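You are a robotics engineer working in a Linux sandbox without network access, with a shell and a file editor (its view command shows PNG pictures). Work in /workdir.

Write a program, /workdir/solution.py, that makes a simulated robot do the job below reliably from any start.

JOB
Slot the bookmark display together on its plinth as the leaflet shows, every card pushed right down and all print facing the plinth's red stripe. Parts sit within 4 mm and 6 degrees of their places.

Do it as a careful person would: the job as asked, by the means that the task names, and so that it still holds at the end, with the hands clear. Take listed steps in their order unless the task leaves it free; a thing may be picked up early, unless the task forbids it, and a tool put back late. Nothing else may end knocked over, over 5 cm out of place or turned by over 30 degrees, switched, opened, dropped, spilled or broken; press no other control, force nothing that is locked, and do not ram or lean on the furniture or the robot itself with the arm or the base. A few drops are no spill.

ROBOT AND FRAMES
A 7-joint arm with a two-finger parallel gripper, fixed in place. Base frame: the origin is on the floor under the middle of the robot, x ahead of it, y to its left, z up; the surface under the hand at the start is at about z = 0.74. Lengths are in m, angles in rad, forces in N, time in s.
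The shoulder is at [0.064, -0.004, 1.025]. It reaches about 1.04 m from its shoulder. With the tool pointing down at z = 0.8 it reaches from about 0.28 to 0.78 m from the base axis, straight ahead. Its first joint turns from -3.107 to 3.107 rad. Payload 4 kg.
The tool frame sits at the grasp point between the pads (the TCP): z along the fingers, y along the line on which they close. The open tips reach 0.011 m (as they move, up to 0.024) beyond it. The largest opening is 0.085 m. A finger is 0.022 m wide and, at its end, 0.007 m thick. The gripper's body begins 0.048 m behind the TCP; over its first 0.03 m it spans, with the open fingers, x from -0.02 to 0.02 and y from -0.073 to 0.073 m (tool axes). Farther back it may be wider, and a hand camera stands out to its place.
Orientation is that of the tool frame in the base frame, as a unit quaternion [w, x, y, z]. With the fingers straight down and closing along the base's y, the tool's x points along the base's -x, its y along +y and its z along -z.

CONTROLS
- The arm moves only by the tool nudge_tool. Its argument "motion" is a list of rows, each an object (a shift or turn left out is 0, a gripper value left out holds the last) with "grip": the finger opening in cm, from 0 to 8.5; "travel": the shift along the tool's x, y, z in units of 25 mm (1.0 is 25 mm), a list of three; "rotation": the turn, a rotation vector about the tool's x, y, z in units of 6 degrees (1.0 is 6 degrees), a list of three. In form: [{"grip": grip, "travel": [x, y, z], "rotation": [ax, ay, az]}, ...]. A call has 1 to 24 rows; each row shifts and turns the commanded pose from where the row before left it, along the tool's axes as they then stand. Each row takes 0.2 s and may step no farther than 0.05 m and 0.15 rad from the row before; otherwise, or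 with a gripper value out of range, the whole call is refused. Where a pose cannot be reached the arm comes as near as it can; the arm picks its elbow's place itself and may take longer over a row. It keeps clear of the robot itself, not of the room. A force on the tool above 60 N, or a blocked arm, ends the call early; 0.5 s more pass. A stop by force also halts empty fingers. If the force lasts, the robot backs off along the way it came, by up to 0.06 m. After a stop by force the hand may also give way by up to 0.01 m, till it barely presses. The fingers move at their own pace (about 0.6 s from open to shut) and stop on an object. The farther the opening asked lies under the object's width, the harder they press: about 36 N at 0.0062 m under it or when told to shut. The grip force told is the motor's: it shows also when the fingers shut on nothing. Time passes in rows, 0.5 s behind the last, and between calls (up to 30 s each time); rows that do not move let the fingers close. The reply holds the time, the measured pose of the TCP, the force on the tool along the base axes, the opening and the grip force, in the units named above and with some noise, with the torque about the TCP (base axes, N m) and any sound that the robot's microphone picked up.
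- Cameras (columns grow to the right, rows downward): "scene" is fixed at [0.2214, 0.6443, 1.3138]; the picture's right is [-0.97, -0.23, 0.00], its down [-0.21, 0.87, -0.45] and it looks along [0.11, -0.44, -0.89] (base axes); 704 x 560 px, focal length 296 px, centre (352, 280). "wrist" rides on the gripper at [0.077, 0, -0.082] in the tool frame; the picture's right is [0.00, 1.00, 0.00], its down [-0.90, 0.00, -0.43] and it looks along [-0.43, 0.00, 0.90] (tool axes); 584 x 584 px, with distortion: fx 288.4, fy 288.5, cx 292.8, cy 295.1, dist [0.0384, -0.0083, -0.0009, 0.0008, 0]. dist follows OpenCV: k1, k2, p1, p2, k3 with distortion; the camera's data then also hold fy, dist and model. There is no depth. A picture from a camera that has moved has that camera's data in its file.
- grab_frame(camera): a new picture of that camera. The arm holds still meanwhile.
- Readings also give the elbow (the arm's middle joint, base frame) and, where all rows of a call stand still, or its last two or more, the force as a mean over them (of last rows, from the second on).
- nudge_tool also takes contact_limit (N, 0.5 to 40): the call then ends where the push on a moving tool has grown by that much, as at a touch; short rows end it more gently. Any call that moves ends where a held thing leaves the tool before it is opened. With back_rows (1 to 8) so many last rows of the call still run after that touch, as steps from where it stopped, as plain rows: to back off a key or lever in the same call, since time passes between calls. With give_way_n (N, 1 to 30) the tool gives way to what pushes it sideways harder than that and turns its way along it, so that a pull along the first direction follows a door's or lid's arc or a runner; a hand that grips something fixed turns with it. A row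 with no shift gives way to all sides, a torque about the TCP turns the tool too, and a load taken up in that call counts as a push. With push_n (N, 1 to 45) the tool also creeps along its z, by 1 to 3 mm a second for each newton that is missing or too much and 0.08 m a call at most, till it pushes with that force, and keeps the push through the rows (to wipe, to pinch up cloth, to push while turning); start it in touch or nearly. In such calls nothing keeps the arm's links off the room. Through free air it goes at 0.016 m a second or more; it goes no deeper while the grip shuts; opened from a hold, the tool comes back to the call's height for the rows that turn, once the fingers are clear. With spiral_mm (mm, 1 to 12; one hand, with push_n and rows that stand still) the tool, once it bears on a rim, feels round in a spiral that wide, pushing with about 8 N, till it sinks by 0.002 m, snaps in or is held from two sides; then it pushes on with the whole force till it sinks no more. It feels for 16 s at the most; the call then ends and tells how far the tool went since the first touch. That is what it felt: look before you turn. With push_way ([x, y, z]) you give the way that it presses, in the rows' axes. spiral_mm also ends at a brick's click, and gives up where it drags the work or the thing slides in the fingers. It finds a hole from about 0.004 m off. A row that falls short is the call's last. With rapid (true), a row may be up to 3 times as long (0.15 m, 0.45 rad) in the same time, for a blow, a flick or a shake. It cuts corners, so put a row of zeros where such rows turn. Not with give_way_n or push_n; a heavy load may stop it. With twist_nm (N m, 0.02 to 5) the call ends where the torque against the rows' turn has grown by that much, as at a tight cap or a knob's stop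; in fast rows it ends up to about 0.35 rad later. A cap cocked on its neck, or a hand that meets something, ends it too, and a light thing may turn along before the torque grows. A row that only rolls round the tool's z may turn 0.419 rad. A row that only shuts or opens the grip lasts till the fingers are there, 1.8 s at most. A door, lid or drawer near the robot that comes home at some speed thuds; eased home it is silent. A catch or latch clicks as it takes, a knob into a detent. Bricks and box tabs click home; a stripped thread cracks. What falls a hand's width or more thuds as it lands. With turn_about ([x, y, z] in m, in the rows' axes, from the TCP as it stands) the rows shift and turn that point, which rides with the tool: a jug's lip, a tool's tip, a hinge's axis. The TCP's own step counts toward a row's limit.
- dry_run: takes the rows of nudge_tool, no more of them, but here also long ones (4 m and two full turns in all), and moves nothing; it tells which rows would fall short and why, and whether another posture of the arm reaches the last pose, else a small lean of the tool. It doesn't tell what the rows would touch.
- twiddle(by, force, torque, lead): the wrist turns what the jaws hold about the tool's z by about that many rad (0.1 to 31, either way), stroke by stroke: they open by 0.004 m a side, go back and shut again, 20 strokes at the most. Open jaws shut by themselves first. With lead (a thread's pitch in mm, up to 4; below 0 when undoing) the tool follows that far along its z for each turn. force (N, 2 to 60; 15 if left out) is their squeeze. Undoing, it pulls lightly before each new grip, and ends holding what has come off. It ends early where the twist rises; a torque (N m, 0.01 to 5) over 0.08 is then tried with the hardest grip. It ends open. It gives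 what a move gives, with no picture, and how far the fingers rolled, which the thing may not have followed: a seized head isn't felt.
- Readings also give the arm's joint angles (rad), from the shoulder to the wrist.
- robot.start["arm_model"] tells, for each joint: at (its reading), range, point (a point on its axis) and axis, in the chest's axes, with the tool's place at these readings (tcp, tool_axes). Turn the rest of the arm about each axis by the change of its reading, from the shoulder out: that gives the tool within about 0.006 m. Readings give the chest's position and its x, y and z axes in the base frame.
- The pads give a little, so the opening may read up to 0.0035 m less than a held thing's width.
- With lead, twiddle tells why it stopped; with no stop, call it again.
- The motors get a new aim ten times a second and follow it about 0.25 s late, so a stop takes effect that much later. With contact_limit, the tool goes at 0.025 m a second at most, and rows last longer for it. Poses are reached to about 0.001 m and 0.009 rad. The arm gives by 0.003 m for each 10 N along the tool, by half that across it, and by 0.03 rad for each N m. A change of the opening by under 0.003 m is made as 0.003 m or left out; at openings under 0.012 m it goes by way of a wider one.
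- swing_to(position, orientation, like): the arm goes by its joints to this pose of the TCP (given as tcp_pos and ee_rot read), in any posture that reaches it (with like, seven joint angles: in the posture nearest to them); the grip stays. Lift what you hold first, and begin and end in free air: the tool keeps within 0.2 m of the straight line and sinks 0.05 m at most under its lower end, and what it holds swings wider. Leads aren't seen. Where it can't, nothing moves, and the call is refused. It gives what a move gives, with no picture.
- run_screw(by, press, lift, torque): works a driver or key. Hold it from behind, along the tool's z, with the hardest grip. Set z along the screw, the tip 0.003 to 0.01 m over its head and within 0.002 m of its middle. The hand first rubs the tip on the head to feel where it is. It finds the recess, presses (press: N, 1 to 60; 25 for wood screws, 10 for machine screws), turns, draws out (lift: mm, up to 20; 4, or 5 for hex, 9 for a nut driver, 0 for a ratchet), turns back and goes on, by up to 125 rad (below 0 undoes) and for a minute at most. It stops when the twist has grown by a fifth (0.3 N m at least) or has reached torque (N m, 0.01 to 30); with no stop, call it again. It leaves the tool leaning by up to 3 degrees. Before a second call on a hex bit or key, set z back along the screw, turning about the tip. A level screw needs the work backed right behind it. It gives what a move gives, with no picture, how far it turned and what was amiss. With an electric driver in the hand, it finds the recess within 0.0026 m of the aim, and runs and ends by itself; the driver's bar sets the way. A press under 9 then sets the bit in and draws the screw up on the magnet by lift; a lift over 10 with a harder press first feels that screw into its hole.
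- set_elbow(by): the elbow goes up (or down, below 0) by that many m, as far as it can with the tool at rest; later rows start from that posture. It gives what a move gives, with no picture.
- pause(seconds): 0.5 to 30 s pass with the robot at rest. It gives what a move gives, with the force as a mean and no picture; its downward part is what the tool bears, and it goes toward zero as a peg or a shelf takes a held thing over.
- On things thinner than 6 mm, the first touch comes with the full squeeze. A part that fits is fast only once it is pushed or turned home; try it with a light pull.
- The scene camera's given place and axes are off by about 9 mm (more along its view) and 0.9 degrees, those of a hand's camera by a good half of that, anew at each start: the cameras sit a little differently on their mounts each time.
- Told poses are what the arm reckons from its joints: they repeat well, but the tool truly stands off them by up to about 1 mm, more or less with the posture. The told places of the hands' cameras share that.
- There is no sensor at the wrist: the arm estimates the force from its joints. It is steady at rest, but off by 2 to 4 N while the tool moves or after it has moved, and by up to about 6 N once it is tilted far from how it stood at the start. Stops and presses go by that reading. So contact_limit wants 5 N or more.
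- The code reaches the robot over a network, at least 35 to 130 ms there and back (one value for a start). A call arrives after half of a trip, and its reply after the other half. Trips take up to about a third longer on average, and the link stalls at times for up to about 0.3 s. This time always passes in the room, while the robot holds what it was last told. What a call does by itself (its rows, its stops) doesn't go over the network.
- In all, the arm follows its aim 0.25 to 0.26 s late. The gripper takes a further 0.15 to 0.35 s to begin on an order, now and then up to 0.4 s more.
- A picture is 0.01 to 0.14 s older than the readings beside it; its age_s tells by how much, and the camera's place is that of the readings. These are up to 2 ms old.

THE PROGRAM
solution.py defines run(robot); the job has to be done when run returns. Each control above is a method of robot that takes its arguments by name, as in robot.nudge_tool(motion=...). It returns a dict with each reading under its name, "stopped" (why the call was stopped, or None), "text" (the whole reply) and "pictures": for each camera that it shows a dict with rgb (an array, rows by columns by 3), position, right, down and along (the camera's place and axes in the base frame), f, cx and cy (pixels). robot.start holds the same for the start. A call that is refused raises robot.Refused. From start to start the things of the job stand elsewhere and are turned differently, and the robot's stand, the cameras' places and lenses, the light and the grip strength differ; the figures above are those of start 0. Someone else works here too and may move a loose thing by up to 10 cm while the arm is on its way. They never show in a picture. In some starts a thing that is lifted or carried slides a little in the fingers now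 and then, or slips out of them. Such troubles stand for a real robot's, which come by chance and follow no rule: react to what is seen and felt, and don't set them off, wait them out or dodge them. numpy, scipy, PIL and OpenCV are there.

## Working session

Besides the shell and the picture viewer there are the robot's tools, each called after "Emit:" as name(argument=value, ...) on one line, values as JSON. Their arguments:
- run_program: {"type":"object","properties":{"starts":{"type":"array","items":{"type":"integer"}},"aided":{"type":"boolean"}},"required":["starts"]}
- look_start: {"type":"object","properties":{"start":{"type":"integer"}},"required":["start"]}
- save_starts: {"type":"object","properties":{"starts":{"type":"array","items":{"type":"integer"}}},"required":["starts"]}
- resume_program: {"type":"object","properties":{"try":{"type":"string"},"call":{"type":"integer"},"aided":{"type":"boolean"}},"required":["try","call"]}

Start 0 reads:
time: 0.0
tcp_pos: [0.4069, 0.36, 0.9843]
ee_rot: [0.001, 0.0, 1.0, 0.0]
wrist_force: [0.0, 0.0, 0.0]
ft_torque: [0.0, 0.0, 0.0]
opening: 0.0852
grasp_force: 0.1
joint angles: [0.806, 0.499, 0.007, 1.396, -0.003, 1.244, 2.342]
elbow: [0.2031, 0.1421, 1.3941]
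chest position: [0.0, -0.0001, 1.0248]
chest axes: [[1.0, -0.0002, 0.0], [0.0002, 1.0, 0.0], [0.0, 0.0, 1.0]]
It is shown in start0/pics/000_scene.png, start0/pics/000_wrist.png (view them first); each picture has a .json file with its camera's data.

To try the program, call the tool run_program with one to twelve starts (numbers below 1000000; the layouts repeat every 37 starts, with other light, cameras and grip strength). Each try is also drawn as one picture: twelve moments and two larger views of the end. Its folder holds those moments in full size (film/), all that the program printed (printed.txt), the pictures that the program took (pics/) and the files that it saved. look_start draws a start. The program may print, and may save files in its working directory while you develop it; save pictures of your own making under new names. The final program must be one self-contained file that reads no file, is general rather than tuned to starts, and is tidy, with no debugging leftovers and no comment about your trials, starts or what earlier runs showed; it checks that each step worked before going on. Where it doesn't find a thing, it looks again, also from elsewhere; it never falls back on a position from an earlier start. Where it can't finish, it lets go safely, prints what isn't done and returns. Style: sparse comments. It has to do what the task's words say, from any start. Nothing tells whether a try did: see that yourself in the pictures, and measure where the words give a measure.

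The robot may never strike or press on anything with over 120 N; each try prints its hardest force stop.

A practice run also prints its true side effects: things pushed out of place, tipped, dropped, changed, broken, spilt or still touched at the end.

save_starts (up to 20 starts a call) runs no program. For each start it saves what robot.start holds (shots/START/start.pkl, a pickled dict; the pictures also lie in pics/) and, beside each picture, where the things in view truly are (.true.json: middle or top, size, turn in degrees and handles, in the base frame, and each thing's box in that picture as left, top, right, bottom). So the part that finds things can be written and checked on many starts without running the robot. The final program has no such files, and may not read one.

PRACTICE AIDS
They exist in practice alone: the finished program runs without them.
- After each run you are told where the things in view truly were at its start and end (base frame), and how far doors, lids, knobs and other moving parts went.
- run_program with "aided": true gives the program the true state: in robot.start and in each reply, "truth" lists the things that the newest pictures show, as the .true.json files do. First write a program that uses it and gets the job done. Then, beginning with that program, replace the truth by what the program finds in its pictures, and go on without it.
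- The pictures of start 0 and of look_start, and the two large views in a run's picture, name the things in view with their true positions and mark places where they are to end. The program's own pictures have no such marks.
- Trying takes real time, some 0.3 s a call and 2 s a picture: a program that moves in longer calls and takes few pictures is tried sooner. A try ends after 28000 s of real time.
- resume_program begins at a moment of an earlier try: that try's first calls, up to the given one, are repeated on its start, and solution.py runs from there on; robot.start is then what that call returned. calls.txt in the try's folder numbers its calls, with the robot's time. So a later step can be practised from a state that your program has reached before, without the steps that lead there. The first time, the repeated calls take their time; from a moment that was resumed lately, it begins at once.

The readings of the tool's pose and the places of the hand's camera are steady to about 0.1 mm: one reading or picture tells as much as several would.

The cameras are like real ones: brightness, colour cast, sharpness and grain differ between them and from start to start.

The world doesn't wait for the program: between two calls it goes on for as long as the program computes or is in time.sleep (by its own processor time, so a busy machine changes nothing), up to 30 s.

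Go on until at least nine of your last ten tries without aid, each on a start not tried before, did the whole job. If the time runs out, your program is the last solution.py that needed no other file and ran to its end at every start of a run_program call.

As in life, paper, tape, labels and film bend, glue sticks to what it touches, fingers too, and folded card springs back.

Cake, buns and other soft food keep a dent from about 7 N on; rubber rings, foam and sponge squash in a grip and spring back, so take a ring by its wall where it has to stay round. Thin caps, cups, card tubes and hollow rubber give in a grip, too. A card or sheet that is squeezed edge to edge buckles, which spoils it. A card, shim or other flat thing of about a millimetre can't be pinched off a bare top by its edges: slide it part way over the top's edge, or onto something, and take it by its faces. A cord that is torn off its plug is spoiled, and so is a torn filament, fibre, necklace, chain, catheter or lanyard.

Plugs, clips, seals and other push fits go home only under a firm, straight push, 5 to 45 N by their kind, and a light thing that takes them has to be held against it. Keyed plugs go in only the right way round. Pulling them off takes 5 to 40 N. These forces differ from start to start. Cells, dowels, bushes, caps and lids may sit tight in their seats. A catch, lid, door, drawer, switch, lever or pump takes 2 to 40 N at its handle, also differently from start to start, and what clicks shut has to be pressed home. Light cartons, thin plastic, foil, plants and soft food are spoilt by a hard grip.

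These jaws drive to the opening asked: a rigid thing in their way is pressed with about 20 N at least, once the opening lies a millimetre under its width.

```bash
cd /workdir; ls -laR . | head -50; cat start0/pics/*.json; nproc; free -g
```

```text
.:
total 16
drwxr-xr-x  4 agent agent 4096 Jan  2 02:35 .
drwxr-xr-x 22 root  root  4096 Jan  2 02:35 ..
drwxr-xr-x  2 agent agent 4096 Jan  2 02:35 pics
drwxr-xr-x  3 agent agent 4096 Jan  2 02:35 start0

./pics:
total 8
drwxr-xr-x 2 agent agent 4096 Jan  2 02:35 .
drwxr-xr-x 4 agent agent 4096 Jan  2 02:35 ..

./start0:
total 12
drwxr-xr-x 3 agent agent 4096 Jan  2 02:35 .
drwxr-xr-x 4 agent agent 4096 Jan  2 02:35 ..
drwxr-xr-x 2 agent agent 4096 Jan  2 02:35 pics

./start0/pics:
total 980
drwxr-xr-x 2 agent agent   4096 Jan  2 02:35 .
drwxr-xr-x 3 agent agent   4096 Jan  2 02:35 ..
-rw-r--r-- 1 agent agent    198 Jan  1  1970 000_scene.json
-rw-r--r-- 1 agent agent 573678 Jan  1  1970 000_scene.png
-rw-r--r-- 1 agent agent    272 Jan  1  1970 000_wrist.json
-rw-r--r-- 1 agent agent 406520 Jan  1  1970 000_wrist.png
{"position": [0.2214, 0.6443, 1.3138], "right": [-0.972, -0.2348, 0.0], "down": [-0.2095, 0.8672, -0.4517], "along": [0.1061, -0.4391, -0.8922], "f": 296.1, "cx": 352.0, "cy": 280.0, "age_s": 0.074}{"position": [0.3303, 0.3596, 1.0637], "right": [0.0006, 1.0, 0.0], "down": [0.9015, -0.0005, 0.4328], "along": [0.4328, -0.0003, -0.9015], "f": 288.4, "cx": 292.8, "cy": 295.1, "fy": 288.5, "dist": [0.0384, -0.0083, -0.0009, 0.0008, 0], "model": "radial", "age_s": 0.042}2
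               total        used        free      shared  buff/cache   available
Mem:               3           0           3           0           0           3
Swap:              0           0           0
```

View /workdir/start0/pics/000_scene.png

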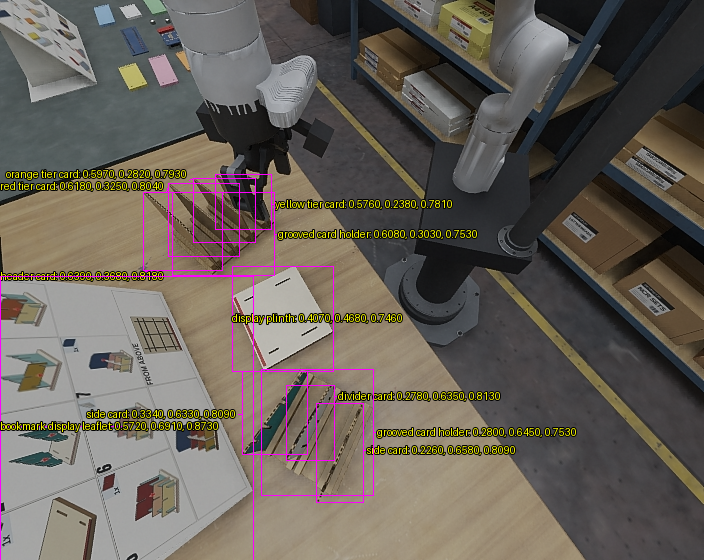

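View /workdir/start0/pics/000_wrist.png

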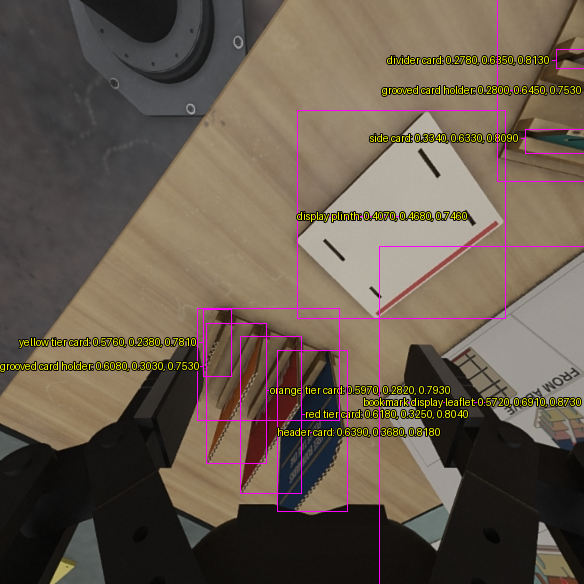

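Emit:
save_starts(starts=[0,1,2,3,4,5,6,7,8,9,10,11,12,13,14,15,16,17,18,19])

```text
shots/0: start.pkl, pics/000_scene.true.json, pics/000_wrist.true.json
shots/1: start.pkl, pics/000_scene.true.json, pics/000_wrist.true.json
shots/2: start.pkl, pics/000_scene.true.json, pics/000_wrist.true.json
shots/3: start.pkl, pics/000_scene.true.json, pics/000_wrist.true.json
shots/4: start.pkl, pics/000_scene.true.json, pics/000_wrist.true.json
shots/5: start.pkl, pics/000_scene.true.json, pics/000_wrist.true.json
shots/6: start.pkl, pics/000_scene.true.json, pics/000_wrist.true.json
shots/7: start.pkl, pics/000_scene.true.json, pics/000_wrist.true.json
shots/8: start.pkl, pics/000_scene.true.json, pics/000_wrist.true.json
shots/9: start.pkl, pics/000_scene.true.json, pics/000_wrist.true.json
shots/10: start.pkl, pics/000_scene.true.json, pics/000_wrist.true.json
shots/11: start.pkl, pics/000_scene.true.json, pics/000_wrist.true.json
shots/12: start.pkl, pics/000_scene.true.json, pics/000_wrist.true.json
shots/13: start.pkl, pics/000_scene.true.json, pics/000_wrist.true.json
shots/14: start.pkl, pics/000_scene.true.json, pics/000_wrist.true.json
shots/15: start.pkl, pics/000_scene.true.json, pics/000_wrist.true.json
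shots/16: start.pkl, pics/000_scene.true.json, pics/000_wrist.true.json
shots/17: start.pkl, pics/000_scene.true.json, pics/000_wrist.true.json
shots/18: start.pkl, pics/000_scene.true.json, pics/000_wrist.true.json
shots/19: start.pkl, pics/000_scene.true.json, pics/000_wrist.true.json
```

Emit:
look_start(start=1)

```text
time: 0.0
tcp_pos: [0.3141, 0.2776, 1.0083]
ee_rot: [0.0, 0.0, 1.0, 0.0]
wrist_force: [0.0, 0.0, 0.0]
ft_torque: [0.0, 0.0, 0.0]
opening: 0.0852
grasp_force: 0.1
joint angles: [0.73, 0.209, -0.117, 1.752, 0.026, 1.183, 2.288]
elbow: [0.1279, 0.0539, 1.437]
chest position: [-0.0, 0.0003, 1.0247]
chest axes: [[1.0, 0.0, 0.0], [0.0, 1.0, 0.0], [0.0, 0.0, 1.0]]
pictures: runs/002_start1/pics/000_scene.png, runs/002_start1/pics/000_wrist.png
```

```bash
cd /workdir; ls shots/0 shots/0/pics; python3 -c "
import json
for c in ['scene','wrist']:
    d=json.load(open(f'shots/0/pics/000_{c}.true.json'))
    print(json.dumps(d,indent=0).replace('\n',' '))
import pickle
s=pickle.load(open('shots/0/start.pkl','rb'))
for k,v in s.items():
    if k!='pictures': print(k,v)
print({k:list(v.keys()) for k,v in s['pictures'].items()})
"
```

```text
shots/0:
pics
start.pkl

shots/0/pics:
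000_scene.json
000_scene.png
000_scene.true.json
000_wrist.json
000_wrist.png
000_wrist.true.json
{ "time_s": 0.0, "things": [ { "name": "display plinth", "centre": [ 0.407, 0.468, 0.746 ], "size": [ 0.17, 0.144, 0.012 ], "yaw": 134.0, "tilt": 0, "foot_top_z": [ 0.74, 0.752 ], "box": [ 232, 266, 333, 371 ] }, { "name": "yellow tier card", "centre": [ 0.576, 0.238, 0.781 ], "size": [ 0.156, 0.004, 0.069 ], "yaw": -26.0, "tilt": 0, "foot_top_z": [ 0.746, 0.815 ], "box": [ 215, 174, 271, 229 ] }, { "name": "orange tier card", "centre": [ 0.597, 0.282, 0.793 ], "size": [ 0.156, 0.004, 0.093 ], "yaw": -26.0, "tilt": 0, "foot_top_z": [ 0.746, 0.839 ], "box": [ 193, 178, 255, 242 ] }, { "name": "red tier card", "centre": [ 0.618, 0.325, 0.804 ], "size": [ 0.156, 0.004, 0.115 ], "yaw": -26.0, "tilt": 0, "foot_top_z": [ 0.746, 0.861 ], "box": [ 168, 183, 239, 256 ] }, { "name": "header card", "centre": [ 0.639, 0.368, 0.818 ], "size": [ 0.156, 0.004, 0.145 ], "yaw": -26.0, "tilt": 0, "foot_top_z": [ 0.746, 0.891 ], "box": [ 143, 192, 222, 270 ] }, { "name": "side card", "centre": [ 0.334, 0.633, 0.809 ], "size": [ 0.004, 0.128, 0.127 ], "yaw": -13.0, "tilt": 0, "foot_top_z": [ 0.746, 0.873 ], "box": [ 242, 371, 307, 454 ] }, { "name": "side card", "centre": [ 0.226, 0.658, 0.809 ], "size": [ 0.004, 0.128, 0.127 ], "yaw": -13.0, "tilt": 0, "foot_top_z": [ 0.746, 0.873 ], "box": [ 316, 403, 363, 502 ] }, { "name": "divider card", "centre": [ 0.278, 0.635, 0.813 ], "size": [ 0.004, 0.106, 0.135 ], "yaw": -13.0, "tilt": 0, "foot_top_z": [ 0.746, 0.881 ], "box": [ 286, 385, 334, 460 ] }, { "name": "grooved card holder", "centre": [ 0.608, 0.303, 0.753 ], "size": [ 0.14, 0.184, 0.026 ], "yaw": -26.0, "tilt": 0, "foot_top_z": [ 0.74, 0.766 ], "box": [ 172, 192, 274, 275 ] }, { "name": "grooved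 card holder", "centre": [ 0.28, 0.645, 0.753 ], "size": [ 0.14, 0.15, 0.026 ], "yaw": 77.0, "tilt": 0, "foot_top_z": [ 0.74, 0.766 ], "box": [ 261, 369, 373, 495 ] }, { "name": "bookmark display leaflet", "centre": [ 0.572, 0.691, 0.873 ], "size": [ 0.42, 0.193, 0.265 ], "yaw": -41.0, "tilt": 0, "foot_top_z": [ 0.74, 1.005 ], "box": [ 0, 276, 253, 560 ] } ] }
{ "time_s": 0.0, "things": [ { "name": "display plinth", "centre": [ 0.407, 0.468, 0.746 ], "size": [ 0.17, 0.144, 0.012 ], "yaw": 134.0, "tilt": 0, "foot_top_z": [ 0.74, 0.752 ], "box": [ 297, 110, 505, 318 ] }, { "name": "yellow tier card", "centre": [ 0.576, 0.238, 0.781 ], "size": [ 0.156, 0.004, 0.069 ], "yaw": -26.0, "tilt": 0, "foot_top_z": [ 0.746, 0.815 ], "box": [ 203, 309, 231, 376 ] }, { "name": "orange tier card", "centre": [ 0.597, 0.282, 0.793 ], "size": [ 0.156, 0.004, 0.093 ], "yaw": -26.0, "tilt": 0, "foot_top_z": [ 0.746, 0.839 ], "box": [ 206, 323, 266, 463 ] }, { "name": "red tier card", "centre": [ 0.618, 0.325, 0.804 ], "size": [ 0.156, 0.004, 0.115 ], "yaw": -26.0, "tilt": 0, "foot_top_z": [ 0.746, 0.861 ], "box": [ 240, 336, 301, 493 ] }, { "name": "header card", "centre": [ 0.639, 0.368, 0.818 ], "size": [ 0.156, 0.004, 0.145 ], "yaw": -26.0, "tilt": 0, "foot_top_z": [ 0.746, 0.891 ], "box": [ 277, 350, 347, 511 ] }, { "name": "side card", "centre": [ 0.334, 0.633, 0.809 ], "size": [ 0.004, 0.128, 0.127 ], "yaw": -13.0, "tilt": 0, "foot_top_z": [ 0.746, 0.873 ], "box": [ 525, 129, 591, 153 ] }, { "name": "side card", "centre": [ 0.226, 0.658, 0.809 ], "size": [ 0.004, 0.128, 0.127 ], "yaw": -13.0, "tilt": 0, "foot_top_z": [ 0.746, 0.873 ] }, { "name": "divider card", "centre": [ 0.278, 0.635, 0.813 ], "size": [ 0.004, 0.106, 0.135 ], "yaw": -13.0, "tilt": 0, "foot_top_z": [ 0.746, 0.881 ],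 "box": [ 556, 49, 592, 68 ] }, { "name": "grooved card holder", "centre": [ 0.608, 0.303, 0.753 ], "size": [ 0.14, 0.184, 0.026 ], "yaw": -26.0, "tilt": 0, "foot_top_z": [ 0.74, 0.766 ], "box": [ 197, 308, 339, 420 ] }, { "name": "grooved card holder", "centre": [ 0.28, 0.645, 0.753 ], "size": [ 0.14, 0.15, 0.026 ], "yaw": 77.0, "tilt": 0, "foot_top_z": [ 0.74, 0.766 ], "box": [ 497, -6, 593, 181 ] }, { "name": "bookmark display leaflet", "centre": [ 0.572, 0.691, 0.873 ], "size": [ 0.42, 0.193, 0.265 ], "yaw": -41.0, "tilt": 0, "foot_top_z": [ 0.74, 1.005 ], "box": [ 379, 246, 592, 594 ] } ] }
stopped None
text time: 0.0
tcp_pos: [0.4069, 0.36, 0.9843]
ee_rot: [0.001, 0.0, 1.0, 0.0]
wrist_force: [0.0, 0.0, 0.0]
ft_torque: [0.0, 0.0, 0.0]
opening: 0.0852
grasp_force: 0.1
joint angles: [0.806, 0.499, 0.007, 1.396, -0.003, 1.244, 2.342]
elbow: [0.2031, 0.1421, 1.3941]
chest position: [0.0, -0.0001, 1.0248]
chest axes: [[1.0, -0.0002, 0.0], [0.0002, 1.0, 0.0], [0.0, 0.0, 1.0]]
time 0.0
tcp_pos [0.4069, 0.36, 0.9843]
ee_rot [0.001, 0.0, 1.0, 0.0]
wrist_force [0.0, 0.0, 0.0]
ft_torque [0.0, 0.0, 0.0]
opening 0.0852
grasp_force 0.1
joint angles [0.806, 0.499, 0.007, 1.396, -0.003, 1.244, 2.342]
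elbow [0.2031, 0.1421, 1.3941]
chest position [0.0, -0.0001, 1.0248]
chest axes [[1.0, -0.0002, 0.0], [0.0002, 1.0, 0.0], [0.0, 0.0, 1.0]]
arm_model {'at': [0.80652, 0.49934, 0.00698, 1.39626, -0.00279, 1.24459, 2.34241], 'range': [[-3.05433, 3.05433], [-2.19911, 2.19911], [-3.05433, 3.05433], [0.03491, 2.53073], [-3.05433, 3.05433], [-2.04204, 2.04204], [-3.05433, 3.05433]], 'point': [[0.06, 0.0, -0.1284], [0.0639, -0.0037, 0.0], [0.1382, 0.0646, 0.1847], [0.2034, 0.1418, 0.3693], [0.3365, 0.2878, 0.3028], [0.4064, 0.3599, 0.269], [0.4065, 0.3601, 0.1015]], 'axis': [[0.0, 0.0, 1.0], [-0.7218, 0.6921, 0.0], [-0.3314, -0.3457, -0.8779], [-0.7176, 0.6965, -0.0034], [-0.6608, -0.6793, 0.3192], [-0.717, 0.6971, -0.0007], [-0.0015, -0.0005, 1.0]], 'slides': [False, False, False, False, False, False, False], 'tcp': [0.4067, 0.3601, -0.0405], 'tool_axes': [[-1.0, -0.0002, -0.0015], [-0.0002, 1.0, 0.0005], [0.0015, 0.0005, -1.0]]}
{'scene': ['position', 'right', 'down', 'along', 'f', 'cx', 'cy', 'age_s', 'rgb'], 'wrist': ['position', 'right', 'down', 'along', 'f', 'cx', 'cy', 'fy', 'dist', 'model', 'age_s', 'rgb']}
```

View /workdir/runs/002_start1/pics/000_scene.png

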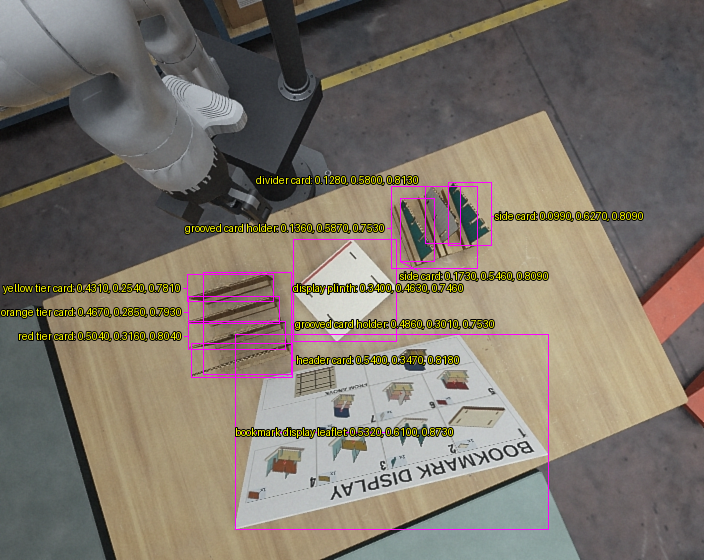

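View /workdir/runs/002_start1/pics/000_wrist.png

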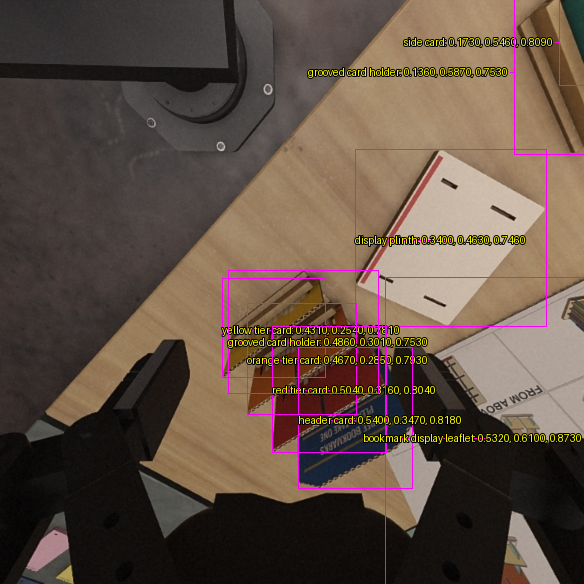

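Emit:
save_starts(starts=[20,21,22,23,24,25,26,27,28,29,30,31,32,33,34,35,36])

```text
shots/20: start.pkl, pics/000_scene.true.json, pics/000_wrist.true.json
shots/21: start.pkl, pics/000_scene.true.json, pics/000_wrist.true.json
shots/22: start.pkl, pics/000_scene.true.json, pics/000_wrist.true.json
shots/23: start.pkl, pics/000_scene.true.json, pics/000_wrist.true.json
shots/24: start.pkl, pics/000_scene.true.json, pics/000_wrist.true.json
shots/25: start.pkl, pics/000_scene.true.json, pics/000_wrist.true.json
shots/26: start.pkl, pics/000_scene.true.json, pics/000_wrist.true.json
shots/27: start.pkl, pics/000_scene.true.json, pics/000_wrist.true.json
shots/28: start.pkl, pics/000_scene.true.json, pics/000_wrist.true.json
shots/29: start.pkl, pics/000_scene.true.json, pics/000_wrist.true.json
shots/30: start.pkl, pics/000_scene.true.json, pics/000_wrist.true.json
shots/31: start.pkl, pics/000_scene.true.json, pics/000_wrist.true.json
shots/32: start.pkl, pics/000_scene.true.json, pics/000_wrist.true.json
shots/33: start.pkl, pics/000_scene.true.json, pics/000_wrist.true.json
shots/34: start.pkl, pics/000_scene.true.json, pics/000_wrist.true.json
shots/35: start.pkl, pics/000_scene.true.json, pics/000_wrist.true.json
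shots/36: start.pkl, pics/000_scene.true.json, pics/000_wrist.true.json
```

```bash
cd /workdir; cat > tab.py <<'E'
import json,pickle,numpy as np
for i in range(37):
    d=json.load(open(f'shots/{i}/pics/000_scene.true.json'))
    s=pickle.load(open(f'shots/{i}/start.pkl','rb'))
    p=s['pictures']['scene']
    print('==',i,'tcp',s['tcp_pos'],s['ee_rot'],'cam',p['position'],np.round(p['along'],2),p['f'],p['rgb'].shape, s['pictures']['wrist']['f'],s['chest position'])
    for t in d['things']:
        c=t['centre']
        print('   %-26s'%t['name'],c,t['size'],t['yaw'],t['foot_top_z'],'r=%.2f az=%.0f'%(np.hypot(c[0],c[1]),np.degrees(np.arctan2(c[1],c[0]))), [k for k in t if k not in('name','centre','size','yaw','tilt','foot_top_z','box')])
E
python3 tab.py | head -150
```

```text
== 0 tcp [0.4069, 0.36, 0.9843] [0.001, 0.0, 1.0, 0.0] cam [0.2214 0.6443 1.3138] [ 0.11 -0.44 -0.89] 296.1 (560, 704, 3) 288.4 [0.0, -0.0001, 1.0248]
   display plinth             [0.407, 0.468, 0.746] [0.17, 0.144, 0.012] 134.0 [0.74, 0.752] r=0.62 az=49 []
   yellow tier card           [0.576, 0.238, 0.781] [0.156, 0.004, 0.069] -26.0 [0.746, 0.815] r=0.62 az=22 []
   orange tier card           [0.597, 0.282, 0.793] [0.156, 0.004, 0.093] -26.0 [0.746, 0.839] r=0.66 az=25 []
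   red tier card              [0.618, 0.325, 0.804] [0.156, 0.004, 0.115] -26.0 [0.746, 0.861] r=0.70 az=28 []
   header card                [0.639, 0.368, 0.818] [0.156, 0.004, 0.145] -26.0 [0.746, 0.891] r=0.74 az=30 []
   side card                  [0.334, 0.633, 0.809] [0.004, 0.128, 0.127] -13.0 [0.746, 0.873] r=0.72 az=62 []
   side card                  [0.226, 0.658, 0.809] [0.004, 0.128, 0.127] -13.0 [0.746, 0.873] r=0.70 az=71 []
   divider card               [0.278, 0.635, 0.813] [0.004, 0.106, 0.135] -13.0 [0.746, 0.881] r=0.69 az=66 []
   grooved card holder        [0.608, 0.303, 0.753] [0.14, 0.184, 0.026] -26.0 [0.74, 0.766] r=0.68 az=26 []
   grooved card holder        [0.28, 0.645, 0.753] [0.14, 0.15, 0.026] 77.0 [0.74, 0.766] r=0.70 az=67 []
   bookmark display leaflet   [0.572, 0.691, 0.873] [0.42, 0.193, 0.265] -41.0 [0.74, 1.005] r=0.90 az=50 []
== 1 tcp [0.3141, 0.2776, 1.0083] [0.0, 0.0, 1.0, 0.0] cam [0.3985 0.4994 1.4725] [-0.12 -0.05 -0.99] 347.9 (560, 704, 3) 288.4 [-0.0, 0.0003, 1.0247]
   display plinth             [0.34, 0.463, 0.746] [0.17, 0.144, 0.012] -25.0 [0.74, 0.752] r=0.57 az=54 []
   yellow tier card           [0.431, 0.254, 0.781] [0.156, 0.004, 0.069] -50.0 [0.746, 0.815] r=0.50 az=31 []
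   orange tier card           [0.467, 0.285, 0.793] [0.156, 0.004, 0.093] -50.0 [0.746, 0.839] r=0.55 az=31 []
   red tier card              [0.504, 0.316, 0.804] [0.156, 0.004, 0.115] -50.0 [0.746, 0.861] r=0.59 az=32 []
   header card                [0.54, 0.347, 0.818] [0.156, 0.004, 0.145] -50.0 [0.746, 0.891] r=0.64 az=33 []
   side card                  [0.173, 0.546, 0.809] [0.004, 0.128, 0.127] -48.0 [0.746, 0.873] r=0.57 az=72 []
   side card                  [0.099, 0.627, 0.809] [0.004, 0.128, 0.127] -48.0 [0.746, 0.873] r=0.63 az=81 []
   divider card               [0.128, 0.58, 0.813] [0.004, 0.106, 0.135] -48.0 [0.746, 0.881] r=0.59 az=78 []
   grooved card holder        [0.486, 0.301, 0.753] [0.14, 0.184, 0.026] -50.0 [0.74, 0.766] r=0.57 az=32 []
   bookmark display leaflet   [0.532, 0.61, 0.873] [0.42, 0.193, 0.265] -54.0 [0.74, 1.005] r=0.81 az=49 []
   grooved card holder        [0.136, 0.587, 0.753] [0.14, 0.15, 0.026] 42.0 [0.74, 0.766] r=0.60 az=77 []
== 2 tcp [0.0024, 0.4597, 0.9859] [0.0, 0.0, 1.0, 0.0] cam [0.3968 0.4981 1.3129] [-0.25 -0.15 -0.96] 235.9 (560, 704, 3) 288.4 [0.0002, -0.0001, 1.0248]
   display plinth             [0.381, 0.47, 0.746] [0.17, 0.144, 0.012] 102.0 [0.74, 0.752] r=0.61 az=51 []
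   yellow tier card           [0.461, 0.172, 0.781] [0.156, 0.004, 0.069] -47.0 [0.746, 0.815] r=0.49 az=20 []
   orange tier card           [0.496, 0.205, 0.793] [0.156, 0.004, 0.093] -47.0 [0.746, 0.839] r=0.54 az=22 []
   red tier card              [0.531, 0.238, 0.804] [0.156, 0.004, 0.115] -47.0 [0.746, 0.861] r=0.58 az=24 []
   header card                [0.566, 0.27, 0.818] [0.156, 0.004, 0.145] -47.0 [0.746, 0.891] r=0.63 az=26 []
   side card                  [0.222, 0.537, 0.809] [0.004, 0.128, 0.127] -35.0 [0.746, 0.873] r=0.58 az=68 []
   side card                  [0.133, 0.6, 0.809] [0.004, 0.128, 0.127] -35.0 [0.746, 0.873] r=0.61 az=78 []
   divider card               [0.172, 0.56, 0.813] [0.004, 0.106, 0.135] -35.0 [0.746, 0.881] r=0.59 az=73 []
   grooved card holder        [0.178, 0.568, 0.753] [0.14, 0.15, 0.026] 55.0 [0.74, 0.766] r=0.60 az=73 []
== 3 tcp [0.1803, 0.423, 1.0032] [0.001, 0.0, 1.0, 0.001] cam [0.397  0.4949 1.3138] [-0.24 -0.4  -0.88] 290.0 (560, 704, 3) 288.4 [0.0001, -0.0001, 1.0247]
   display plinth             [0.35, 0.445, 0.746] [0.17, 0.144, 0.012] 50.0 [0.74, 0.752] r=0.57 az=52 []
   yellow tier card           [0.442, 0.215, 0.781] [0.156, 0.004, 0.069] -53.0 [0.746, 0.815] r=0.49 az=26 []
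   orange tier card           [0.481, 0.244, 0.793] [0.156, 0.004, 0.093] -53.0 [0.746, 0.839] r=0.54 az=27 []
   red tier card              [0.519, 0.273, 0.804] [0.156, 0.004, 0.115] -53.0 [0.746, 0.861] r=0.59 az=28 []
   header card                [0.557, 0.302, 0.818] [0.156, 0.004, 0.145] -53.0 [0.746, 0.891] r=0.63 az=28 []
   side card                  [0.234, 0.575, 0.809] [0.004, 0.128, 0.127] -31.0 [0.746, 0.873] r=0.62 az=68 []
   side card                  [0.139, 0.631, 0.809] [0.004, 0.128, 0.127] -31.0 [0.746, 0.873] r=0.65 az=78 []
   divider card               [0.181, 0.594, 0.813] [0.004, 0.106, 0.135] -31.0 [0.746, 0.881] r=0.62 az=73 []
   grooved card holder        [0.186, 0.603, 0.753] [0.14, 0.15, 0.026] 59.0 [0.74, 0.766] r=0.63 az=73 []
   grooved card holder        [0.5, 0.258, 0.753] [0.14, 0.184, 0.026] -53.0 [0.74, 0.766] r=0.56 az=27 []
== 4 tcp [0.0034, 0.4583, 1.057] [0.0, 0.0, 1.0, 0.0] cam [0.216  0.6451 1.3141] [-0.32 -0.39 -0.87] 235.9 (560, 704, 3) 288.4 [0.0, 0.0001, 1.0247]
   display plinth             [0.406, 0.48, 0.746] [0.17, 0.144, 0.012] -149.0 [0.74, 0.752] r=0.63 az=50 []
   yellow tier card           [0.524, 0.257, 0.781] [0.156, 0.004, 0.069] -20.0 [0.746, 0.815] r=0.58 az=26 []
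   orange tier card           [0.54, 0.302, 0.793] [0.156, 0.004, 0.093] -20.0 [0.746, 0.839] r=0.62 az=29 []
   red tier card              [0.557, 0.347, 0.804] [0.156, 0.004, 0.115] -20.0 [0.746, 0.861] r=0.66 az=32 []
   header card                [0.574, 0.392, 0.818] [0.156, 0.004, 0.145] -20.0 [0.746, 0.891] r=0.70 az=34 []
   side card                  [0.231, 0.559, 0.809] [0.004, 0.128, 0.127] -57.0 [0.746, 0.873] r=0.60 az=68 []
   side card                  [0.171, 0.651, 0.809] [0.004, 0.128, 0.127] -57.0 [0.746, 0.873] r=0.67 az=75 []
   divider card               [0.193, 0.6, 0.813] [0.004, 0.106, 0.135] -57.0 [0.746, 0.881] r=0.63 az=72 []
   grooved card holder        [0.201, 0.605, 0.753] [0.14, 0.15, 0.026] 33.0 [0.74, 0.766] r=0.64 az=72 []
== 5 tcp [0.4639, 0.2833, 1.0372] [0.0, 0.0, 1.0, 0.001] cam [0.0563 0.6482 1.4742] [ 0.5  -0.14 -0.86] 329.1 (560, 704, 3) 288.4 [0.0, 0.0002, 1.0247]
   display plinth             [0.461, 0.4, 0.746] [0.17, 0.144, 0.012] -154.0 [0.74, 0.752] r=0.61 az=41 []
   yellow tier card           [0.613, 0.186, 0.781] [0.156, 0.004, 0.069] -15.0 [0.746, 0.815] r=0.64 az=17 []
   orange tier card           [0.625, 0.232, 0.793] [0.156, 0.004, 0.093] -15.0 [0.746, 0.839] r=0.67 az=20 []
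   red tier card              [0.637, 0.279, 0.804] [0.156, 0.004, 0.115] -15.0 [0.746, 0.861] r=0.70 az=24 []
   header card                [0.65, 0.325, 0.818] [0.156, 0.004, 0.145] -15.0 [0.746, 0.891] r=0.73 az=27 []
   side card                  [0.319, 0.482, 0.809] [0.004, 0.128, 0.127] -68.0 [0.746, 0.873] r=0.58 az=57 []
   side card                  [0.278, 0.584, 0.809] [0.004, 0.128, 0.127] -68.0 [0.746, 0.873] r=0.65 az=65 []
   divider card               [0.289, 0.529, 0.813] [0.004, 0.106, 0.135] -68.0 [0.746, 0.881] r=0.60 az=61 []
   grooved card holder        [0.631, 0.256, 0.753] [0.14, 0.184, 0.026] -15.0 [0.74, 0.766] r=0.68 az=22 []
   grooved card holder        [0.298, 0.533, 0.753] [0.14, 0.15, 0.026] 22.0 [0.74, 0.766] r=0.61 az=61 []
   bookmark display leaflet   [0.678, 0.592, 0.873] [0.42, 0.193, 0.265] -55.0 [0.74, 1.005] r=0.90 az=41 []
== 6 tcp [0.1074, 0.4108, 0.9847] [0.0, 0.0, 1.0, 0.0] cam [0.22   0.4945 1.4736] [ 0.01 -0.43 -0.9 ] 307.7 (560, 704, 3) 288.4 [-0.0001, -0.0002, 1.0248]
   display plinth             [0.386, 0.363, 0.746] [0.17, 0.144, 0.012] -178.0 [0.74, 0.752] r=0.53 az=43 []
   yellow tier card           [0.492, 0.091, 0.781] [0.156, 0.004, 0.069] -38.0 [0.746, 0.815] r=0.50 az=10 []
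   orange tier card           [0.522, 0.129, 0.793] [0.156, 0.004, 0.093] -38.0 [0.746, 0.839] r=0.54 az=14 []
   red tier card              [0.551, 0.166, 0.804] [0.156, 0.004, 0.115] -38.0 [0.746, 0.861] r=0.58 az=17 []
   header card                [0.581, 0.204, 0.818] [0.156, 0.004, 0.145] -38.0 [0.746, 0.891] r=0.62 az=19 []
   side card                  [0.256, 0.489, 0.809] [0.004, 0.128, 0.127] -23.0 [0.746, 0.873] r=0.55 az=62 []
   side card                  [0.155, 0.533, 0.809] [0.004, 0.128, 0.127] -23.0 [0.746, 0.873] r=0.56 az=74 []
   divider card               [0.202, 0.502, 0.813] [0.004, 0.106, 0.135] -23.0 [0.746, 0.881] r=0.54 az=68 []
   grooved card holder        [0.206, 0.511, 0.753] [0.14, 0.15, 0.026] 67.0 [0.74, 0.766] r=0.55 az=68 []
== 7 tcp [-0.0207, 0.376, 1.0715] [0.0, -0.001, 1.0, 0.001] cam [0.3967 0.4963 1.4734] [-0.25 -0.29 -0.92] 276.2 (560, 704, 3) 288.4 [-0.0001, -0.0001, 1.0248]
   display plinth             [0.373, 0.488, 0.746] [0.17, 0.144, 0.012] -13.0 [0.74, 0.752] r=0.61 az=53 []
   yellow tier card           [0.475, 0.285, 0.781] [0.156, 0.004, 0.069] -70.0 [0.746, 0.815] r=0.55 az=31 []
   orange tier card           [0.52, 0.301, 0.793] [0.156, 0.004, 0.093] -70.0 [0.746, 0.839] r=0.60 az=30 []
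   red tier card              [0.566, 0.318, 0.804] [0.156, 0.004, 0.115] -70.0 [0.746, 0.861] r=0.65 az=29 []
   header card                [0.611, 0.334, 0.818] [0.156, 0.004, 0.145] -70.0 [0.746, 0.891] r=0.70 az=29 []
   side card                  [0.222, 0.596, 0.809] [0.004, 0.128, 0.127] -77.0 [0.746, 0.873] r=0.64 az=70 []
   side card                  [0.198, 0.704, 0.809] [0.004, 0.128, 0.127] -77.0 [0.746, 0.873] r=0.73 az=74 []
   divider card               [0.2, 0.648, 0.813] [0.004, 0.106, 0.135] -77.0 [0.746, 0.881] r=0.68 az=73 []
== 8 tcp [-0.003, 0.3766, 1.0801] [0.0, 0.0, 1.0, 0.001] cam [0.2172 0.6449 1.3138] [-0.22 -0.4  -0.89] 235.9 (560, 704, 3) 288.4 [-0.0, 0.0001, 1.0249]
   display plinth             [0.372, 0.45, 0.746] [0.17, 0.144, 0.012] -134.0 [0.74, 0.752] r=0.58 az=50 []
   yellow tier card           [0.532, 0.213, 0.781] [0.156, 0.004, 0.069] -29.0 [0.746, 0.815] r=0.57 az=22 []
   orange tier card           [0.555, 0.255, 0.793] [0.156, 0.004, 0.093] -29.0 [0.746, 0.839] r=0.61 az=25 []
   red tier card              [0.578, 0.297, 0.804] [0.156, 0.004, 0.115] -29.0 [0.746, 0.861] r=0.65 az=27 []
   header card                [0.601, 0.339, 0.818] [0.156, 0.004, 0.145] -29.0 [0.746, 0.891] r=0.69 az=29 []
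   side card                  [0.265, 0.567, 0.809] [0.004, 0.128, 0.127] -51.0 [0.746, 0.873] r=0.63 az=65 []
   side card                  [0.195, 0.652, 0.809] [0.004, 0.128, 0.127] -51.0 [0.746, 0.873] r=0.68 az=73 []
   divider card               [0.222, 0.603, 0.813] [0.004, 0.106, 0.135] -51.0 [0.746, 0.881] r=0.64 az=70 []
== 9 tcp [0.4722, 0.2692, 1.0681] [0.0, 0.0, 1.0, 0.0] cam [0.0563 0.501  1.4741] [ 0.49  0.08 -0.87] 354.9 (560, 704, 3) 288.4 [0.0001, -0.0, 1.0247]
   display plinth             [0.312, 0.345, 0.746] [0.17, 0.144, 0.012] 61.0 [0.74, 0.752] r=0.47 az=48 []
   yellow tier card           [0.475, 0.216, 0.781] [0.156, 0.004, 0.069] -42.0 [0.746, 0.815] r=0.52 az=24 []
   orange tier card           [0.507, 0.252, 0.793] [0.156, 0.004, 0.093] -42.0 [0.746, 0.839] r=0.57 az=26 []
   red tier card              [0.538, 0.287, 0.804] [0.156, 0.004, 0.115] -42.0 [0.746, 0.861] r=0.61 az=28 []
   header card                [0.57, 0.323, 0.818] [0.156, 0.004, 0.145] -42.0 [0.746, 0.891] r=0.66 az=30 []
   side card                  [0.25, 0.563, 0.809] [0.004, 0.128, 0.127] -18.0 [0.746, 0.873] r=0.62 az=66 []
   side card                  [0.146, 0.598, 0.809] [0.004, 0.128, 0.127] -18.0 [0.746, 0.873] r=0.62 az=76 []
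   divider card               [0.195, 0.571, 0.813] [0.004, 0.106, 0.135] -18.0 [0.746, 0.881] r=0.60 az=71 []
   grooved card holder        [0.523, 0.269, 0.753] [0.14, 0.184, 0.026] -42.0 [0.74, 0.766] r=0.59 az=27 []
   bookmark display leaflet   [0.562, 0.561, 0.873] [0.42, 0.193, 0.265] -49.0 [0.74, 1.005] r=0.79 az=45 []
== 10 tcp [0.0711, 0.4542, 1.0217] [0.0, 0.0, 1.0, 0.0] cam [0.3977 0.6456 1.4734] [-0.18 -0.34 -0.92] 330.8 (560, 704, 3) 288.4 [-0.0, 0.0001, 1.0249]
   display plinth             [0.441, 0.499, 0.746] [0.17, 0.144, 0.012] 16.0 [0.74, 0.752] r=0.67 az=49 []
   yellow tier card           [0.486, 0.252, 0.781] [0.156, 0.004, 0.069] -47.0 [0.746, 0.815] r=0.55 az=27 []
   orange tier card           [0.521, 0.284, 0.793] [0.156, 0.004, 0.093] -47.0 [0.746, 0.839] r=0.59 az=29 []
   red tier card              [0.557, 0.317, 0.804] [0.156, 0.004, 0.115] -47.0 [0.746, 0.861] r=0.64 az=30 []
   header card                [0.592, 0.349, 0.818] [0.156, 0.004, 0.145] -47.0 [0.746, 0.891] r=0.69 az=31 []
   side card                  [0.264, 0.562, 0.809] [0.004, 0.128, 0.127] -59.0 [0.746, 0.873] r=0.62 az=65 []
   side card                  [0.208, 0.656, 0.809] [0.004, 0.128, 0.127] -59.0 [0.746, 0.873] r=0.69 az=72 []
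   divider card               [0.227, 0.604, 0.813] [0.004, 0.106, 0.135] -59.0 [0.746, 0.881] r=0.65 az=69 []
   grooved card holder        [0.236, 0.609, 0.753] [0.14, 0.15, 0.026] 31.0 [0.74, 0.766] r=0.65 az=69 []
== 11 tcp [0.0484, 0.4658, 1.0042] [-0.001, 0.0, 1.0, 0.0] cam [0.3979 0.6459 1.4733] [-0.17 -0.32 -0.93] 332.3 (560, 704, 3) 288.4 [0.0001, -0.0, 1.0248]
   display plinth             [0.44, 0.423, 0.746] [0.17, 0.144, 0.012] 63.0 [0.74, 0.752] r=0.61 az=44 []
   yellow tier card           [0.501, 0.203, 0.781] [0.156, 0.004, 0.069] -53.0 [0.746, 0.815] r=0.54 az=22 []
   orange tier card           [0.539, 0.231, 0.793] [0.156, 0.004, 0.093] -53.0 [0.746, 0.839] r=0.59 az=23 []
   red tier card              [0.578, 0.26, 0.804] [0.156, 0.004, 0.115] -53.0 [0.746, 0.861] r=0.63 az=24 []
   header card                [0.616, 0.289, 0.818] [0.156, 0.004, 0.145] -53.0 [0.746, 0.891] r=0.68 az=25 []
   side card                  [0.29, 0.564, 0.809] [0.004, 0.128, 0.127] -77.0 [0.746, 0.873] r=0.63 az=63 []
   side card                  [0.265, 0.672, 0.809] [0.004, 0.128, 0.127] -77.0 [0.746, 0.873] r=0.72 az=68 []
   divider card               [0.268, 0.616, 0.813] [0.004, 0.106, 0.135] -77.0 [0.746, 0.881] r=0.67 az=66 []
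   grooved card holder        [0.278, 0.618, 0.753] [0.14, 0.15, 0.026] 13.0 [0.74, 0.766] r=0.68 az=66 []
== 12 tcp [0.4825, 0.25, 1.0011] [0.0, 0.0, 1.0, 0.0] cam [0.2263 0.6468 1.4745] [ 0.49 -0.25 -0.83] 267.5 (560, 704, 3) 288.4 [0.0002, 0.0001, 1.0247]
   display plinth             [0.411, 0.418, 0.746] [0.17, 0.144, 0.012] -148.0 [0.74, 0.752] r=0.59 az=45 []
   yellow tier card           [0.576, 0.221, 0.781] [0.156, 0.004, 0.069] -24.0 [0.746, 0.815] r=0.62 az=21 []
   orange tier card           [0.596, 0.265, 0.793] [0.156, 0.004, 0.093] -24.0 [0.746, 0.839] r=0.65 az=24 []
   red tier card              [0.616, 0.309, 0.804] [0.156, 0.004, 0.115] -24.0 [0.746, 0.861] r=0.69 az=27 []
   header card                [0.636, 0.352, 0.818] [0.156, 0.004, 0.145] -24.0 [0.746, 0.891] r=0.73 az=29 []
   side card                  [0.279, 0.501, 0.809] [0.004, 0.128, 0.127] -57.0 [0.746, 0.873] r=0.57 az=61 []
   side card                  [0.219, 0.593, 0.809] [0.004, 0.128, 0.127] -57.0 [0.746, 0.873] r=0.63 az=70 []
   divider card               [0.241, 0.542, 0.813] [0.004, 0.106, 0.135] -57.0 [0.746, 0.881] r=0.59 az=66 []
   grooved card holder        [0.606, 0.287, 0.753] [0.14, 0.184, 0.026] -24.0 [0.74, 0.766] r=0.67 az=25 []
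== 13 tcp [0.4356, 0.317, 1.0072] [0.0, 0.001, 1.0, 0.0] cam [0.0571 0.5001 1.3146] [ 0.56  0.01 -0.83] 316.1 (560, 704, 3) 288.4 [-0.0, 0.0, 1.0246]
   display plinth             [0.373, 0.494, 0.746] [0.17, 0.144, 0.012] -47.0 [0.74, 0.752] r=0.62 az=53 []
   yellow tier card           [0.548, 0.326, 0.781] [0.156, 0.004, 0.069] -24.0 [0.746, 0.815] r=0.64 az=31 []
   orange tier card           [0.568, 0.37, 0.793] [0.156, 0.004, 0.093] -24.0 [0.746, 0.839] r=0.68 az=33 []
   red tier card              [0.588, 0.414, 0.804] [0.156, 0.004, 0.115] -24.0 [0.746, 0.861] r=0.72 az=35 []
   header card                [0.607, 0.458, 0.818] [0.156, 0.004, 0.145] -24.0 [0.746, 0.891] r=0.76 az=37 []
   side card                  [0.225, 0.564, 0.809] [0.004, 0.128, 0.127] -69.0 [0.746, 0.873] r=0.61 az=68 []
   side card                  [0.185, 0.667, 0.809] [0.004, 0.128, 0.127] -69.0 [0.746, 0.873] r=0.69 az=74 []
   divider card               [0.196, 0.612, 0.813] [0.004, 0.106, 0.135] -69.0 [0.746, 0.881] r=0.64 az=72 []
   grooved card holder        [0.578, 0.392, 0.753] [0.14, 0.184, 0.026] -24.0 [0.74, 0.766] r=0.70 az=34 []
   bookmark display leaflet   [0.663, 0.644, 0.873] [0.42, 0.193, 0.265] -48.0 [0.74, 1.005] r=0.92 az=44 []
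== 14 tcp [0.4423, 0.2727, 1.0774] [0.0, 0.001, 1.0, 0.001] cam [0.4025 0.4979 1.4728] [ 0.2  -0.16 -0.97] 335.9 (560, 704, 3) 288.4 [0.0001, -0.0002, 1.0248]
   display plinth             [0.42, 0.407, 0.746] [0.17, 0.144, 0.012] -123.0 [0.74, 0.752] r=0.58 az=44 []
   yellow tier card           [0.647, 0.118, 0.781] [0.156, 0.004, 0.069] -16.0 [0.746, 0.815] r=0.66 az=10 []Traceback (most recent call last):
  File "/workdir/tab.py", line 9, in <module>
    print('   %-26s'%t['name'],c,t['size'],t['yaw'],t['foot_top_z'],'r=%.2f az=%.0f'%(np.hypot(c[0],c[1]),np.degrees(np.arctan2(c[1],c[0]))), [k for k in t if k not in('name','centre','size','yaw','tilt','foot_top_z','box')])
    ~~~~~^^^^^^^^^^^^^^^^^^^^^^^^^^^^^^^^^^^^^^^^^^^^^^^^^^^^^^^^^^^^^^^^^^^^^^^^^^^^^^^^^^^^^^^^^^^^^^^^^^^^^^^^^^^^^^^^^^^^^^^^^^^^^^^^^^^^^^^^^^^^^^^^^^^^^^^^^^^^^^^^^^^^^^^^^^^^^^^^^^^^^^^^^^^^^^^^^^^^^^^^^^^^^^^^^^^^^^^^
BrokenPipeError: [Errno 32] Broken pipe
```

```bash
cd /workdir; mkdir -p v; python3 -c "
import pickle,numpy as np,cv2
for k in range(0,37,6):
    ims=[]
    for i in range(k,k+6):
        s=pickle.load(open(f'shots/{min(i,36)}/start.pkl','rb'))
        im=s['pictures']['scene']['rgb'][:,:,::-1].copy()
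        im=cv2.resize(im,(704,560))
        cv2.putText(im,str(i),(10,30),0,1,(0,255,255),2)
        ims.append(im)
    cv2.imwrite(f'v/sc{k}.png',np.vstack([np.hstack(ims[:3]),np.hstack(ims[3:])]))
"
```

```text
(no output)
```

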